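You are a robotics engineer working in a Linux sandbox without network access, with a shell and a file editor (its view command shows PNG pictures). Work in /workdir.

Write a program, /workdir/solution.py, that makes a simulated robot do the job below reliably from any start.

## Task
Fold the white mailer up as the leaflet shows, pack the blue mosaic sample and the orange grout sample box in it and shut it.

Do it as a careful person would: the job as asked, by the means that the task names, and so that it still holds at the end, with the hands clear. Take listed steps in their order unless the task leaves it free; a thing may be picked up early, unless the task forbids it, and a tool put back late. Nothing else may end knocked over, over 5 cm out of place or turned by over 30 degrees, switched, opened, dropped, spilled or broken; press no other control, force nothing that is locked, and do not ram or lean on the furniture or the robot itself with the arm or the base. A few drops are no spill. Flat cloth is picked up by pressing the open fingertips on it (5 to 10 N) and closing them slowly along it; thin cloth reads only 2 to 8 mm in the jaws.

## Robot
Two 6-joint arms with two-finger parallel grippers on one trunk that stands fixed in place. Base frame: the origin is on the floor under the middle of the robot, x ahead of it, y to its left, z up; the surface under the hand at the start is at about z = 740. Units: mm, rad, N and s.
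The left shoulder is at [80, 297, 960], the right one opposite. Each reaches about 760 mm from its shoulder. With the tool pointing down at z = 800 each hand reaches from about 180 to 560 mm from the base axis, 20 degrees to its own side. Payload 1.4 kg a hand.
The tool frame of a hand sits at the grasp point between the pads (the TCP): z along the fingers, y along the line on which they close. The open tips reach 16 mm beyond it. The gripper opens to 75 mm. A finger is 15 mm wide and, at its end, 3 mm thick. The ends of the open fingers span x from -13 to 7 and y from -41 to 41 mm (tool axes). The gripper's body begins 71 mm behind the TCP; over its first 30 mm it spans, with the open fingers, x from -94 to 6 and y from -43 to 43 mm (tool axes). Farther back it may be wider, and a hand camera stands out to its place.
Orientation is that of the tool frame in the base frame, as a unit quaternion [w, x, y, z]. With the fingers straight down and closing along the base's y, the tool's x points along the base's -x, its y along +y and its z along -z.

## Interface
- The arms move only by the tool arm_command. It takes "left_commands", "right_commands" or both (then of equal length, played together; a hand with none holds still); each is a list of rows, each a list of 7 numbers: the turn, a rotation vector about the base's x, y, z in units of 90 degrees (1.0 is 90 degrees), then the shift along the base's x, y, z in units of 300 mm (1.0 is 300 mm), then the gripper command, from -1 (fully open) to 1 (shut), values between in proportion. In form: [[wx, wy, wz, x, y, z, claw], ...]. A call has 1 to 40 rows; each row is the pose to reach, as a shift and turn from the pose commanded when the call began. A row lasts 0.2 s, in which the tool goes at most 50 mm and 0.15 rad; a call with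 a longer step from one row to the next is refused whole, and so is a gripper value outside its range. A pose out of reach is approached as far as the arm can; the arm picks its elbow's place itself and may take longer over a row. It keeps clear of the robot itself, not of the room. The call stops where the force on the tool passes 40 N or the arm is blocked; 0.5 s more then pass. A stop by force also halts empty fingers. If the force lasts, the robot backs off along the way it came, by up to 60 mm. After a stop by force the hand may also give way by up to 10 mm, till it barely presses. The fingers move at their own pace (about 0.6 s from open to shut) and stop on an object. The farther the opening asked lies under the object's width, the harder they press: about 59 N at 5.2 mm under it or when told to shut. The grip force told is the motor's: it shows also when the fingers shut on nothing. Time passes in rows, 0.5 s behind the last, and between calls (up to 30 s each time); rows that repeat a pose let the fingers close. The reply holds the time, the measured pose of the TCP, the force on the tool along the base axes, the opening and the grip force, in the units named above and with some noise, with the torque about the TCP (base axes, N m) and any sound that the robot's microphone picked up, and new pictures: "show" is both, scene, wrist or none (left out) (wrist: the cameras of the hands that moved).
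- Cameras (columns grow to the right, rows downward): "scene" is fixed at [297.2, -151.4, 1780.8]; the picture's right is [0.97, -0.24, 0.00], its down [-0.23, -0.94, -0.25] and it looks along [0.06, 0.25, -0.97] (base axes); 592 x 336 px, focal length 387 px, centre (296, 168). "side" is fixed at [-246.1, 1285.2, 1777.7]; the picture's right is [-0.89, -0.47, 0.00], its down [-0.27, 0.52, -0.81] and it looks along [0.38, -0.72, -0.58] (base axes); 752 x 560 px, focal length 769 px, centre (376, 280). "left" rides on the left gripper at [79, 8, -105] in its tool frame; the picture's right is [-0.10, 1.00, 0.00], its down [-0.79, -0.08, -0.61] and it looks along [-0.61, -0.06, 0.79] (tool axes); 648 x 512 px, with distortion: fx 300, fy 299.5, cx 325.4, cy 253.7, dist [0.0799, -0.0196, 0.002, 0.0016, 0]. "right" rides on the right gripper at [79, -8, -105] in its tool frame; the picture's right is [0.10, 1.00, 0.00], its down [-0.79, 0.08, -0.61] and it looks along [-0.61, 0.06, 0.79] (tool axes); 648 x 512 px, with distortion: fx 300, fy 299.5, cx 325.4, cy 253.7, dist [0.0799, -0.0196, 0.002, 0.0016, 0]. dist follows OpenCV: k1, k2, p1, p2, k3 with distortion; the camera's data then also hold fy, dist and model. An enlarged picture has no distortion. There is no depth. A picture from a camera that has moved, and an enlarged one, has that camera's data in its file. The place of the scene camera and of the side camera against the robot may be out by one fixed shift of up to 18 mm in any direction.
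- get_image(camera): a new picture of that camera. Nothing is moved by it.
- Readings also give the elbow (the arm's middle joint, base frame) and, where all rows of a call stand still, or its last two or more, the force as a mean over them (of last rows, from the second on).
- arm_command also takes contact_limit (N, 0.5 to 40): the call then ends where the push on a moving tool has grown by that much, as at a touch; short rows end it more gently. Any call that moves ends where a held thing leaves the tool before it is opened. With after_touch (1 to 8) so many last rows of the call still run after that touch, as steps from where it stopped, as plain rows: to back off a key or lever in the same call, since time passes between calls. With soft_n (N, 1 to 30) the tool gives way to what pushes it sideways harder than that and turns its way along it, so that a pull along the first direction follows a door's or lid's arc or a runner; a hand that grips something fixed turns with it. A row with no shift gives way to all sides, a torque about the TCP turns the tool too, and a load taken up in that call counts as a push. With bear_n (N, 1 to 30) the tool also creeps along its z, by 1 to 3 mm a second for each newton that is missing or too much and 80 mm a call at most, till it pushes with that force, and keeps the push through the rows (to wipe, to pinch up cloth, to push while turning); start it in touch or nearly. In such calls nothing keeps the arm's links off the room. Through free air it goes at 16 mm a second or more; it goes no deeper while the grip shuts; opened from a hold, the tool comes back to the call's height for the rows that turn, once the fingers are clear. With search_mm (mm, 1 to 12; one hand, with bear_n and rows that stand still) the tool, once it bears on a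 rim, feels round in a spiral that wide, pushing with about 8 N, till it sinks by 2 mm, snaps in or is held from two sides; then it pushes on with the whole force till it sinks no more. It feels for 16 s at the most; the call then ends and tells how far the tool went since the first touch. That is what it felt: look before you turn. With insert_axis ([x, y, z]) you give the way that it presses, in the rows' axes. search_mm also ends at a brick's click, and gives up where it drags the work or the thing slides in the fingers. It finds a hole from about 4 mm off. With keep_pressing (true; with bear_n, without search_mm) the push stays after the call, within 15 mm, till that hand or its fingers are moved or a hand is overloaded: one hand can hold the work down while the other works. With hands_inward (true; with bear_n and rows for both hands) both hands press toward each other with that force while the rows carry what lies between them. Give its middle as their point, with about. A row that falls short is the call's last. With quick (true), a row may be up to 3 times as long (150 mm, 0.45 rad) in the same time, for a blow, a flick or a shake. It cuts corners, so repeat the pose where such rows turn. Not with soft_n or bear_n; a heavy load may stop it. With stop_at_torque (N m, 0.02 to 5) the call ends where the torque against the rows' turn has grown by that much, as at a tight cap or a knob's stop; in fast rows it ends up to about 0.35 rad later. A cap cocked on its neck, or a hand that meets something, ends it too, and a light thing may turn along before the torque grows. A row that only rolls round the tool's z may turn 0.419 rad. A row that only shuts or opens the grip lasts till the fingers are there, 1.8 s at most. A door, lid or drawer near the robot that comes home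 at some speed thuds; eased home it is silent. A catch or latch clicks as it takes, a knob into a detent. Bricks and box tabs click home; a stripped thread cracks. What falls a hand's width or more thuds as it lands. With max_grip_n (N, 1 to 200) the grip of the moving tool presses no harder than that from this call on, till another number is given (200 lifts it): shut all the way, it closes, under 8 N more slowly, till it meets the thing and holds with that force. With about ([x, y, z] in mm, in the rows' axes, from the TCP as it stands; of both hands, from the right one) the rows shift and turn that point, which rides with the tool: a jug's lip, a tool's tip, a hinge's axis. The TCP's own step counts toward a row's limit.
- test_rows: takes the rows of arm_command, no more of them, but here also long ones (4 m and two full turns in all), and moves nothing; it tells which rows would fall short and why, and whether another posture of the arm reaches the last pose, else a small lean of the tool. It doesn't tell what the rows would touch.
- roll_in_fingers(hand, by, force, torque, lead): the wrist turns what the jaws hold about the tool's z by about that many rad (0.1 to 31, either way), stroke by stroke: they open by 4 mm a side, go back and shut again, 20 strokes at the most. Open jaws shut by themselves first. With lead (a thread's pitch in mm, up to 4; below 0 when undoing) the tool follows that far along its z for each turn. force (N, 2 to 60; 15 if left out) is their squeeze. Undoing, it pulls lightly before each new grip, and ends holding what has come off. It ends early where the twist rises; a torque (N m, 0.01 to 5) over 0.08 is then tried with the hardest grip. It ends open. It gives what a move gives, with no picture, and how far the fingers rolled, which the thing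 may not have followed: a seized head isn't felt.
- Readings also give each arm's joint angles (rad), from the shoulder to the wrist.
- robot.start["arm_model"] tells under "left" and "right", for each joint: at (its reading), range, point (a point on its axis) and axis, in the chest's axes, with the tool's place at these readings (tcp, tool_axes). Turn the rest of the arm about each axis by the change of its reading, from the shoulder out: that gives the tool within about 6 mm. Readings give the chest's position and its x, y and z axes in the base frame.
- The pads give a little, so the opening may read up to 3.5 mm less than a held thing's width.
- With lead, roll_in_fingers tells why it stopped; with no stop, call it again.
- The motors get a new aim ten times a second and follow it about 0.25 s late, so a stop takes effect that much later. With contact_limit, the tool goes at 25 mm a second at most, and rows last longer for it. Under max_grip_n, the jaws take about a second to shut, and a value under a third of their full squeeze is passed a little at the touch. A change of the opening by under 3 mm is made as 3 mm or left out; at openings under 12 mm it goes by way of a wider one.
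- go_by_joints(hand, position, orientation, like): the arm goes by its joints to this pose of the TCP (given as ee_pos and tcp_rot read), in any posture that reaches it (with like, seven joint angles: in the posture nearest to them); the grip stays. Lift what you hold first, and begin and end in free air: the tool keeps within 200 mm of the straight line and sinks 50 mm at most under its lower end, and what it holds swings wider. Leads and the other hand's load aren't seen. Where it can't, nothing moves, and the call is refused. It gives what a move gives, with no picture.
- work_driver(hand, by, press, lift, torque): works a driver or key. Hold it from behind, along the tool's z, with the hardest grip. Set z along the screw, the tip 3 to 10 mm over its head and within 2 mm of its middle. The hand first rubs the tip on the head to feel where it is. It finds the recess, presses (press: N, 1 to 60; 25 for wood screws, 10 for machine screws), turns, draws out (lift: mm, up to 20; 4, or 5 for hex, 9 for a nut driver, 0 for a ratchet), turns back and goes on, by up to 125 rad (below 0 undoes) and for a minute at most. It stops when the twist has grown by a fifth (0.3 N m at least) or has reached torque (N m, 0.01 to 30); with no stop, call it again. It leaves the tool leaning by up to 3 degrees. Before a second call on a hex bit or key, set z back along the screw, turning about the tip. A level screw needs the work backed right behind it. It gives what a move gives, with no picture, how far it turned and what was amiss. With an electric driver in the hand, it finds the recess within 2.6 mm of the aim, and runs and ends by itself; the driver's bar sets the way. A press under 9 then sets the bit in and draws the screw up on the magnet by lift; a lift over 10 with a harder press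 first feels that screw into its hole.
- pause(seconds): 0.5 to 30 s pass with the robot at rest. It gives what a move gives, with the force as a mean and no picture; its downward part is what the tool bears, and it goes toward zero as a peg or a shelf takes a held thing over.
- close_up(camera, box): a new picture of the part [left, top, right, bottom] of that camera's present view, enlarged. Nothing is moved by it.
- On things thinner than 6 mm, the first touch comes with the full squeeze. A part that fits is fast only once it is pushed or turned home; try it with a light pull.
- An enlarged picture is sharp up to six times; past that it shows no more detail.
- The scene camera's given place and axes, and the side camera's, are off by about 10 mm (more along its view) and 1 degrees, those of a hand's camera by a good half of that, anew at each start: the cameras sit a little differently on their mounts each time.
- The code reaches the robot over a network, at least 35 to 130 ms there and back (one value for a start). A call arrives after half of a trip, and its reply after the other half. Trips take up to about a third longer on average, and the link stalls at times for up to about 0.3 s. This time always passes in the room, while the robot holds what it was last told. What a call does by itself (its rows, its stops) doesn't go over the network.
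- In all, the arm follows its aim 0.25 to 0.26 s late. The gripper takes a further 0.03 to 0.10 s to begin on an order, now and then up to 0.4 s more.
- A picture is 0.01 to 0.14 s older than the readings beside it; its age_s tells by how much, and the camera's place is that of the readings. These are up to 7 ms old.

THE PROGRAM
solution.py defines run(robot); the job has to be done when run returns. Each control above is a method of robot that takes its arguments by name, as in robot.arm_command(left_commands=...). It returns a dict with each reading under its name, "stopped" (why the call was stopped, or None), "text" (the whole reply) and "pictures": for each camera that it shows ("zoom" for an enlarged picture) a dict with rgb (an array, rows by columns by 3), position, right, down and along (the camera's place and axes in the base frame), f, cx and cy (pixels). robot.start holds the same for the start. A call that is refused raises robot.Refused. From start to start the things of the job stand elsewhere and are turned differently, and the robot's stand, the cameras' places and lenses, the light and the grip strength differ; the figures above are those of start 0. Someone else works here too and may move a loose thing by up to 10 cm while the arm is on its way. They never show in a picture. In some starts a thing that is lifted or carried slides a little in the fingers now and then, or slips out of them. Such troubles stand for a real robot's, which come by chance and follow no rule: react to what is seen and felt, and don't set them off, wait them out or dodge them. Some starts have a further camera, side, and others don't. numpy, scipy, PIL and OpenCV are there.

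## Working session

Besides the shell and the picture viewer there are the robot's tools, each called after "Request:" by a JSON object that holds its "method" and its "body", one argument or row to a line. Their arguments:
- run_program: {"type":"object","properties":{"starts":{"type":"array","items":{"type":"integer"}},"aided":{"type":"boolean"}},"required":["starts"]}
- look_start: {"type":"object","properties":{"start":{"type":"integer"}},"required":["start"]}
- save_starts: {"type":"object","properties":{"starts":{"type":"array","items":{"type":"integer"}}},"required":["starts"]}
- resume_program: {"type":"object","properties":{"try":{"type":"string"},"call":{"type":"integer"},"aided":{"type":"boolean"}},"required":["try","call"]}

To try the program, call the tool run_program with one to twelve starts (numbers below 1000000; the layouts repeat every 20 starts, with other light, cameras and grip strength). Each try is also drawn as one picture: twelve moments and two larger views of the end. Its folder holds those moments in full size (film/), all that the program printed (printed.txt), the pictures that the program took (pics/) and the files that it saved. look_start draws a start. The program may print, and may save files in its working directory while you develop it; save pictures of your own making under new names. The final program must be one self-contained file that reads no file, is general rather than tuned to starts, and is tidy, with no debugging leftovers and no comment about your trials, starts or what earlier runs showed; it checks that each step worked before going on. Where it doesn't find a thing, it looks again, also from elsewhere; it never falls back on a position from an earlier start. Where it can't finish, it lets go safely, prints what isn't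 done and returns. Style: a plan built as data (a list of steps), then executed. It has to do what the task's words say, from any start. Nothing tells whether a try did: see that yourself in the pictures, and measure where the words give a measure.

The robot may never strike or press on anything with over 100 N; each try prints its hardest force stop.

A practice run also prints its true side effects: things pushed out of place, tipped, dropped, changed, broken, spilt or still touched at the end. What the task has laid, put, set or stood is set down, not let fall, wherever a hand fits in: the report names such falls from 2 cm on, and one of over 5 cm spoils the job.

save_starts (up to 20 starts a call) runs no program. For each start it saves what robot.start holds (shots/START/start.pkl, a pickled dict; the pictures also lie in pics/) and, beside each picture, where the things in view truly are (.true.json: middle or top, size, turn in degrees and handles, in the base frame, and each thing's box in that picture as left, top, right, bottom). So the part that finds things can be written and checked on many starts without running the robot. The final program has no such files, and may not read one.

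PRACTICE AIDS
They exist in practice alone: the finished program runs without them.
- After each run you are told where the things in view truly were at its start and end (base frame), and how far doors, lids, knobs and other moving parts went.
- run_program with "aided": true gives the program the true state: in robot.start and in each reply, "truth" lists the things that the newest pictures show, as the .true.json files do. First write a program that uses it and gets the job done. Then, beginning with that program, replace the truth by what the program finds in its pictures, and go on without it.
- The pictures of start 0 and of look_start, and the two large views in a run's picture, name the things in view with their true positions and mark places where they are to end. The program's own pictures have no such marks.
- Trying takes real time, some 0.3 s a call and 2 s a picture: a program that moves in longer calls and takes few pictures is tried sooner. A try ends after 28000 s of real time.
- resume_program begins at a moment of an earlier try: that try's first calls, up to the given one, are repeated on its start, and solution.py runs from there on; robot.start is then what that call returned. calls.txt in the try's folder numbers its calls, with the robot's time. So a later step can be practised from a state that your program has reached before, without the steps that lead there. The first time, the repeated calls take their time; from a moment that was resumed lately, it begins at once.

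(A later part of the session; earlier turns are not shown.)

View /tmp/m.png

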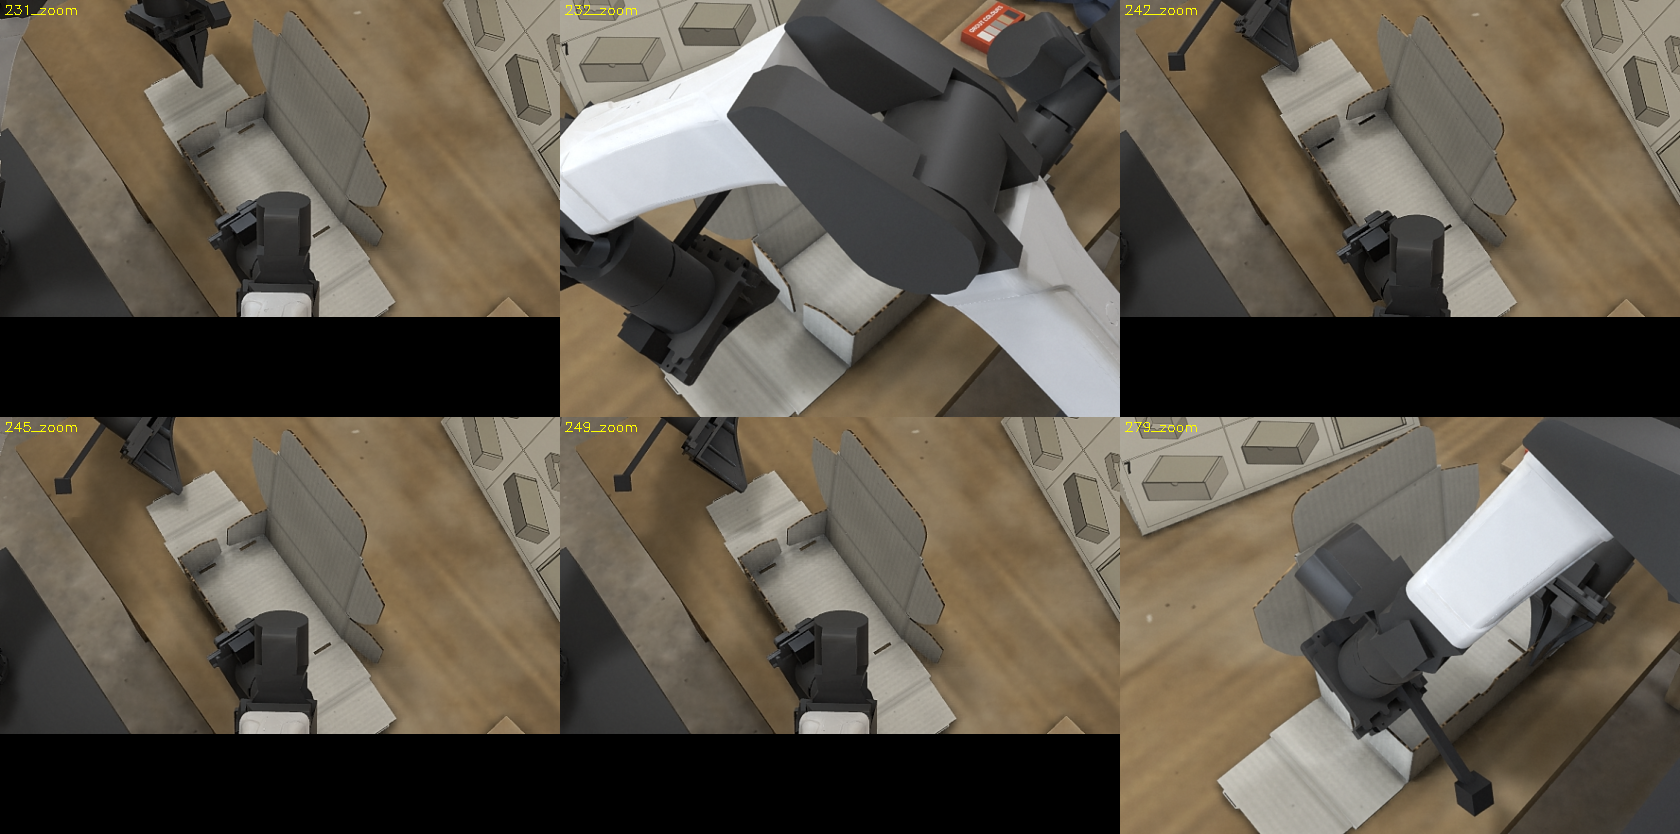

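```bash
cd /workdir/dev; ls -la; wc -l *.py
```

```text
total 148
drwxr-xr-x 3 agent agent  4096 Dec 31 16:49 .
drwxr-xr-x 8 agent agent  4096 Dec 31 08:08 ..
-rw-r--r-- 1 agent agent  6772 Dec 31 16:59 box.py
-rw-r--r-- 1 agent agent  6531 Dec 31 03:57 calib.py
-rw-r--r-- 1 agent agent  3954 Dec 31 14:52 core.py
-rw-r--r-- 1 agent agent  6340 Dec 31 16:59 dev2.py
-rw-r--r-- 1 agent agent  1845 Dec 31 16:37 dp.py
-rw-r--r-- 1 agent agent  1933 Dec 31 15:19 draw.py
-rw-r--r-- 1 agent agent  3227 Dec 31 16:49 dry2.py
-rw-r--r-- 1 agent agent 15409 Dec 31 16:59 folds.py
-rw-r--r-- 1 agent agent  7873 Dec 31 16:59 job.py
-rwxr-xr-x 1 agent agent    51 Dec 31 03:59 last.sh
-rwxr-xr-x 1 agent agent   426 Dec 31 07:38 mk2.sh
-rw-r--r-- 1 agent agent   616 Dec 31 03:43 mont.py
-rwxr-xr-x 1 agent agent   103 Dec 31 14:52 o.sh
drwxr-xr-x 2 agent agent  4096 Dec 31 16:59 old
-rw-r--r-- 1 agent agent   921 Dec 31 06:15 ortho.py
-rw-r--r-- 1 agent agent  1167 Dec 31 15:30 pl.py
-rw-r--r-- 1 agent agent  1377 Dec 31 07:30 plan0.py
-rw-r--r-- 1 agent agent 10692 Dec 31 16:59 rig.py
-rw-r--r-- 1 agent agent  1156 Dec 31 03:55 vis.py
-rw-r--r-- 1 agent agent   709 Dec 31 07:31 wr.py
-rw-r--r-- 1 agent agent   488 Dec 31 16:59 x1.py
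-rw-r--r-- 1 agent agent  1285 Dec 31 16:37 x2.py
-rw-r--r-- 1 agent agent  1140 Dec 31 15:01 x3.py
  152 box.py
  123 calib.py
  126 core.py
   91 dev2.py
   30 dp.py
   22 draw.py
   47 dry2.py
  297 folds.py
  163 job.py
   12 mont.py
   14 ortho.py
   24 pl.py
   26 plan0.py
  218 rig.py
   28 vis.py
    8 wr.py
   11 x1.py
   20 x2.py
   18 x3.py
 1430 total
```

```bash
cd /workdir/dev; cat folds.py; cat x1.py; cat mk2.sh
```

```text
# ---------------------------------------------------------------- folding

FLIPS = (1, -1)
CARD = 3.0
PIN = 12.0


def jaw(crease, roll, inner, gap):
    """The middle of the fingertips when the one on the crease's inner side stands at inner."""
    return inner + crease.ray(roll) * gap / 2


def pinch_ear(bench, wall):
    """Lifts the wall's left ear off the table: one fingertip pins the card, the other bears on the ear's edge."""
    side, name, along, slant, top = "left", "left %s ear" % wall, 90 * SIGN[wall], -2.5, 34
    hand, crease = bench.hands[side], Crease(bench.mailer, name)
    lean, flip = bench.choose(side, product((0, -10, 10, -20, 20), FLIPS), lambda lean, flip: [
        (jaw(crease, a, crease.at(along, -3, 0, 3), 66), crease.axes(a, lean, flip), 66, bench.mailer) for a in (slant, top)], PANELS)

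    def stop(inner, roll, gap, jaws=None, pin=0.0, rest=0.0, pull=0.0):
        half = crease.ray(roll) * gap / 2
        return inner + half, crease.axes(roll, lean, flip), jaws, wrench((-half, pin * DOWN), (half, rest * DOWN - pull * crease.out))

    def inner():
        return hand.pose()[0] - crease.ray(slant) * hand.gap / 2

    bench.fly(side, *stop(crease.at(along, -3, 0, 45), slant, 66)[:2], 66)
    bench.go(side, stop(crease.at(along, -3, 0, 9), slant, 66))
    bench.settle(side, within=0.8)
    if not bench.touch(side, DOWN, 15, 4):
        raise Trouble("the blank was not felt")
    bench.go(side, stop(inner(), slant, 66, None, 22, 3))
    while hand.grip < 2 and hand.jaws > 55:
        bench.go(side, (None, None, hand.jaws - 3.2), rest=3)
    bench.go(side, (None, None, None, stop(inner(), slant, 62, None, 24, 2, 6)[3]))
    if hand.grip < 10:
        bench.go(side, (None, None, hand.jaws - 3.2), rest=3)
    bench.note("squeeze", side)
    pivot = inner()
    bench.go(side, *[stop(pivot, a, hand.gap, None, 22, -0.5, 6) for a in range(1, top + 1, 3)], turn=1.6)
    bench.note("rolled", side)
    bench.wait(3)
    bench.let_go(side, WIDE, 40 * crease.ray(top + 60))
    bench.look({name: 17})
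    if bench.mailer.angles[name] < 9:
        raise Trouble("the ear did not come up")


def raise_wall(bench, wall, top, place):
    """Takes the raised ear by its edges and turns the wall up with it; on the way the blank slides to place."""
    side, along, slant, start = "left", 127, -3.0, bench.mailer
    hand, far = bench.hands[side], max(0, place[0] - start.place[0]) * (wall == "back")
    carry = 22 + far / 7
    share = [(slant, 0), (12, 0), (22, 0.3 if far > 40 else 0), (carry + 1, 1), (top, 1)]
    course = [(a, np.interp(a, *zip(*share))) for a in np.arange(slant, 22, 4)]
    course += [(np.interp(t, [s for _, s in share[2:4]], [22, carry + 1]), t) for t in np.linspace(share[2][1], 1, 8)]
    course += [(a, 1) for a in np.linspace(carry + 1, top, 8)[1:]]

    def stage(roll, t):
        mailer = start.but({wall: roll - slant}, place=start.place + t * (place - start.place))
        return Crease(mailer, wall), mailer

    def poses(lean, flip):
        for roll, t in course[::-4]:
            crease, mailer = stage(roll, t)
            yield crease.at(along, 33, roll - slant, 3), crease.axes(roll, lean, flip), 56, mailer

    lean, flip = bench.choose(side, product((0, 10, -10, 20, -20), FLIPS), poses, (wall, "left %s ear" % wall, "left outer", "left wing"))
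    crease = Crease(start, wall)
    R = crease.axes(slant, lean, flip)
    bench.fly(side, crease.at(along, 32, 0, 55), R, 70)
    bench.go(side, (crease.at(along, 32, 0, 9), R))
    bench.settle(side)
    if not bench.touch(side, DOWN, 15, 4):
        raise Trouble("the blank was not felt")
    height = crease.locate(hand.pose()[0])[2]
    bench.go(side, (crease.at(along, 32.5, 0, height), R, 0, 3 * DOWN), rest=3, max_grip_n=50)
    bench.note("edge grip", side)
    if not 51 < hand.gap < 58:
        raise Trouble("the ear is not between the fingers")
    _, radius, height = crease.locate(hand.pose()[0])
    stops = []
    for roll, t in course[1:]:
        crease, _ = stage(roll, t)
        stops.append((crease.at(along, radius, roll - slant, height), crease.axes(roll, lean, flip), None,
                      wrench((-30 * crease.ray(roll), (1.5 + 4 * max(0, roll - carry) / 40) * DOWN))))
    bench.go(side, *stops, step=8, turn=3)
    bench.settle(side, within=2)
    bench.note("raised", side)
    bench.mailer = stage(top, 1)[1]
    bench.look(moved=12)
    if bench.mailer.angles[wall] < 0.8 * top:
        raise Trouble("the %s wall did not come up" % wall)


def pin_floor(bench):
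    """Holds the floor down with the left hand's fingertips."""
    side, mailer = "left", bench.mailer
    spot = mailer.at(-25, 10, CARD)
    option = bench.choose(side, product((-25, -15, -35), (15, 30), (180, 225)), lambda *option: [
        (spot, mailer.axes(*option), 0, mailer.but({"back": a})) for a in (mailer.angles["back"], 108)], ("floor",))
    bench.fly(side, spot + 40 * UP, mailer.axes(*option), 0)
    bench.go(side, (spot + 5 * UP,), (spot, None, None, 15 * DOWN), step=20)


def bend_back_wall(bench):
    """Takes the lid by its wing and bends the back wall so far over that it stands upright by itself afterwards."""
    side, hand, now = "right", bench.hands["right"], bench.mailer.angles["back"]
    crease = Crease(bench.mailer, "back")
    along, radius, lean = bench.choose(side, [(-106, 103, -69), (-108, 100, -66), (-108, 110, -72), (-100, 100, -72)], lambda along, radius, lean: [
        (crease.at(along, radius, a), crease.axes(a - 90, lean, -1), CARD, bench.mailer.but({"back": a})) for a in (now, 149)],
        ("lid", "right wing"), 14)
    tip, R = crease.at(along, radius, now), crease.axes(now - 90, lean, -1)
    bench.fly(side, tip - 62 * R[:, 2], R, 34)
    bench.go(side, (tip,), step=20)
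    bench.settle(side)
    bench.go(side, (None, None, 0), rest=3, max_grip_n=200)
    bench.note("wing grip", side)
    bench.truth("gripped", ["scene"])
    if hand.gap < 1:
        raise Trouble("the wing is not between the fingers")
    along, *way = crease.locate(hand.pose()[0])
    radius = math.hypot(*way)
    bench.let_go("left", WIDE, 50 * unit(0.25 * UP - bench.hands["left"].pose()[1][:, 2]))
    pin_floor(bench)
    bench.look(moved=15)
    crease = Crease(bench.mailer, "back")

    def stop(angle, torque, lid=0):
        hinge, across = crease.at(-90, 63, angle), torque / 63
        tip = crease.at(along, 63, angle) + (radius - 63) * crease.ray(angle + lid)
        down = np.interp(angle, (70, 95, 110, 130, 150), (1, 6, 2 * across, 0.9 * across, 0.45 * across))
        return tip, crease.axes(angle + lid - 90, lean, -1), None, wrench((hinge - tip, across * crease.ray(angle + 90) - down * crease.ray(angle)))

    def bending(angle):
        return 1.75 * angle + 75 + 38 * max(0, angle - 136)

    for a in (62, 75, 90, 104):
        bench.go(side, stop(a, bending(a)), step=10, turn=4)
        bench.note("bend %d" % a, side); bench.truth("", ["scene"])
    bench.let_go("left", 0, bench.mailer.way(-50, 130, 60))
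    bench.park("left")
    for a in (115, 127, 138, 144, 149):
        bench.go(side, stop(a, bending(a)), step=10, turn=4)
        bench.note("bend %d" % a, side); bench.truth("", ["scene"])
    bench.wait(6)
    bench.truth("held", ["scene"])
    bench.go(side, *[stop(a, 4.4 * (a - 88), -5 * (a < 95)) for a in range(140, 89, -10)], step=10, turn=4)
    bench.note("back", side); bench.truth("", ["scene"])
    bench.let_go(side, 30, -62 * hand.pose()[1][:, 2])
    bench.look({"back": 87, "lid": -4})


def take_wall(bench, side):
    """Takes the front wall by its faces; the other hand then lets go."""
    hand, mailer, s = bench.hands[side], bench.mailer, SIGN[side]
    crease, now = Crease(mailer, "front"), mailer.angles["front"]
    options = product((66, 72, 60), (15, 20, 10), (-1,)) if side == "left" else product((-68, -62), (-40, -30, -50), FLIPS)
    along, lean, flip = bench.choose(side, options, lambda along, lean, flip: [
        (crease.at(along, 36, a) - back * crease.axes(a - 90, lean, flip)[:, 2], crease.axes(a - 90, lean, flip), jaws, mailer.but({"front": a}))
        for a, jaws, back in [(now, 28, 0), (now, 28, 50), (90, CARD, 0)]], ("front", "right front ear"), 11)
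    tip, R = crease.at(along, 36, now), crease.axes(now - 90, lean, flip)
    bench.fly(side, tip - 50 * R[:, 2], R, 28)
    bench.go(side, (tip,), step=20)
    bench.settle(side)
    bench.go(side, (None, None, 0), rest=3, max_grip_n=50)
    bench.note("face grip", side)
    if hand.gap < 1:
        raise Trouble("the front wall is not between the fingers")
    tip, R = hand.goal = hand.pose()
    now = crease.angle_of(R[:, 1] * np.sign(R[:, 1] @ crease.ray(now + 90))) - 90
    shift = -(tip - crease.origin) @ crease.ray(now + 90) / sind(now)
    bench.mailer = mailer.but({"front": now}, place=mailer.place + shift * crease.out * (1, 1, 0))
    bench.carry(side, "front")
    bench.go(side, bench.holding(bench.mailer, 3))
    helper = bench.hands[OTHER[side]]
    bench.let_go(helper.side, min(helper.gap + 20, WIDE), 50 * unit(0.25 * UP - helper.pose()[1][:, 2]))
    bench.note("taken %.0f shift %.1f" % (now, shift), side)


def turn_wall(bench, angle, place=None):
    """Turns the held wall while the floor slides to place, and then bears down on it so that the floor stays there."""
    side, start = bench.held[0], bench.feel()
    hand, place, first = bench.hands[side], start.place if place is None else place, start.angles["front"]
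    stages = [start.but({"front": first + t * (angle - first)}, place=start.place + t * (place - start.place)) for t in np.linspace(0, 1, 9)]
    bench.go(side, *[bench.holding(stage, 3) for stage in stages], step=12, turn=4)
    bench.settle(side, within=2)
    for _ in range(3):
        height = hand.pose()[0][2]
        hand.goal, hand.way = (hand.pose()[0], hand.goal[1]), np.zeros(6)
        bench.go(side, (None, None, None, bench.holding(stages[-1], PIN)[3]))
        if hand.pose()[0][2] > height - 1.5:
            break
    hand.goal = hand.pose()[0], hand.goal[1]
    bench.feel()
    bench.carry(side, "front")
    bench.note("pinned", side)


def tip_on(mailer, name, along, radius, R):
    """Where the shut fingertips stand when they touch the panel's outer face there."""
    crease, angle = Crease(mailer, name), mailer.angles[name]
    way, balls = crease.ray(angle + 90), fingers(0)
    balls = balls[balls[:, 2] > -5]
    return crease.at(along, radius, angle, -CARD / 2) - way * (balls[:, :3] @ R.T @ way + balls[:, 3]).max()


def folding(mailer, name, lever):
    """The force that folds the panel on, at that distance from its crease."""
    crease, angle = Crease(mailer, name), mailer.angles[name]
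    return crease.ray(angle + 90) * crease.stiffness * (0.4 * max(angle, 0) + 17) / lever


EAR_LEANS = {"left back ear": {0: (-10, 32, 247), 105: (-15, 30, 247), 150: (-42, 30, 247)},
             "left front ear": {0: (12, 30, 265)},
             "right back ear": {10: (-15, -45, 157), 60: (-42, -45, 135), 120: (-45, -42, 135), 150: (-45, -32, 118)},
             "right front ear": {0: (-15, -30, 135), 100: (-15, -30, 135), 135: (0, -30, 157)}}


def fold_ear(bench, side, wall):
    """Pushes an ear in by its foot, so far that it springs back only to square."""
    mailer, name = bench.feel(), "%s %s ear" % (side, wall)
    first, leans = mailer.angles[name], EAR_LEANS[name]

    def stop(angle, *change):
        stage = mailer.but({name: angle})
        R = mailer.axes(*[np.interp(angle, list(leans), lean) + c for lean, c in zip(zip(*leans.values()), change)])
        height = np.interp(angle, (0, 95, 148), (17, 27, 14))
        return tip_on(stage, name, SIGN[wall] * (64 + height), 42, R), R, 0, folding(stage, name, 42), stage

    def entry(*change):
        tip, R = stop(first, *change)[:2]
        tip = tip - 11 * Crease(mailer, name).ray(first + 90)
        return tip - 50 * R[:, 2], tip, R

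    angles = [first + 10, 35, 60, 85, 105, 120, 135, 147]
    change = bench.choose(side, product((0, 7, -7), (0, 7, -7), (0, 12, -12)), lambda *change: [
        (tip, R, 0, stage) for tip, R, _, _, stage in (stop(a, *change) for a in angles[::-1])]
        + [(tip, entry(*change)[2], 0, mailer) for tip in entry(*change)[:2]], (name,), 14)
    above, behind, R = entry(*change)
    bench.fly(side, above, R, 0)
    bench.go(side, (behind,), step=20, rest=0)
    bench.track(side, [stop(a, *change)[:4] for a in angles], 2, step=12)
    bench.truth("ear", ["scene"])
    bench.wait(5)
    bench.go(side, *[(*stop(a, *change)[:3], NO_PUSH) for a in (130, 110, 92)], step=12, rest=0)
    bench.let_go(side, 0, -75 * stop(92, *change)[1][:, 2])
    bench.look({name: 88})
    if bench.mailer.angles[name] < 72:
        raise Trouble("the %s does not stay in" % name)


def roll_side(bench, side):
    """Gets under the tilted side and sweeps it up; then one finger backs the outer wall and the other rolls the inner wall in."""
    holder, hand, s = OTHER[side], bench.hands[side], SIGN[side]
    parts = outer, top, inner, *_ = [side + " " + name for name in ("outer", "top", "inner", "front ear", "back ear")]

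    def stop(rise, curl, along, lean, flip):
        stage = bench.mailer.but({outer: rise, top: curl / 2, inner: curl / 2}, tilt=0)
        crease = Crease(stage, outer)
        upper = Crease(stage, inner).at(along, 41, curl / 2, -3.5)
        if curl < 50:
            roll, gap, backing = -56, np.interp(rise, (30, 80), (0, 70)), 0
            force = unit(folding(stage, inner, 1)) * np.linalg.norm(folding(stage, outer, 100))
        else:
            _, out, up = crease.locate(upper)
            span = vec(3 - out, max(0, up - 38))
            roll, gap = -math.degrees(math.atan2(span[1], span[0])), np.linalg.norm(span) - CARD
            force, backing = folding(stage, inner, 46), np.interp(curl, (50, 140), (1.5, 5))
        half = crease.ray(roll) * (gap + CARD) / 2
        return upper + half, crease.axes(roll, lean, flip), gap, wrench((-half, force), (half, -backing * crease.out)), stage

    def entry(along, lean, flip):
        crease = Crease(bench.mailer, outer)
        return [(crease.at(along, out, 0, up), crease.axes(-56, lean, flip), 0) for out, up in ((155, 35), (145, 9), (112, 9))]

    course = [(rise, 0.3 * rise) for rise in (15, 28, 41, 54, 66, 78, 90)] + [(90, curl) for curl in (40, 55, 70, 85, 100, 115, 130, 145, 160)]
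    flat = bench.feel()
    bench.go(holder, bench.holding(flat), bench.holding(flat.but(tilt=8 * s)), step=5, turn=2)
    bench.settle(holder)
    flat = bench.feel()
    option = bench.choose(side, product((-8, 0), (-27, -33, -21), FLIPS), lambda *option: [(*pose, flat) for pose in entry(*option)] + [
        (tip, R, gap, stage) for tip, R, gap, _, stage in (stop(*key, *option) for key in course[::2])], parts, 14)
    bench.mailer = flat.but(tilt=8 * s)
    bench.fly(side, *entry(*option)[0])
    bench.go(side, *entry(*option)[1:], step=12, rest=0)
    bench.truth("under", ["scene"])
    bench.mailer = flat
    bench.move({holder: [bench.holding(flat), bench.holding(flat, PIN)], side: [(None, None, None, UP)]}, step=5, turn=2)
    bench.feel()
    bench.track(side, [stop(*key, *option)[:4] for key in course], 3, step=12)
    tip, R, _, _, bench.mailer = stop(90, 180, *option)
    bench.go(side, (tip, R, 0, 2 * DOWN), step=5, rest=4, max_grip_n=200)
    bench.note("closed", side)
    bench.truth("closed")
def exp(g):
    if 'STATE' not in globals():
        g.park('right')
        pinch_ear(g,'back'); raise_wall(g,'back',56,vec(438,275,-12)); g.save('a')
        bend_back_wall(g); g.save('b')
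    g.park('right')
    pinch_ear(g,'front'); raise_wall(g,'front',42,vec(400,235,10)); g.save('c')
    take_wall(g,'right'); turn_wall(g,88,vec(395,225,0)); g.save('d')
    fold_ear(g,'left','back'); fold_ear(g,'left','front'); g.save('e')
    g.verbose=True
    roll_side(g,'left'); g.save('f')
#!/bin/bash
# mk2.sh exp.py [state.pkl]
cd /workdir/dev; cat core.py vis.py rig.py calib.py box.py job.py folds.py dev2.py $1 > /workdir/solution.py
if [ -n "$2" ]; then python3 -c "
import sys,base64,zlib,pickle
b=open('$2','rb').read(); print('resume at call',pickle.loads(b)['n'],file=sys.stderr); print('STATE=%r'%base64.b64encode(zlib.compress(b)))" >> /workdir/solution.py; fi
python3 -m py_compile /workdir/solution.py
```

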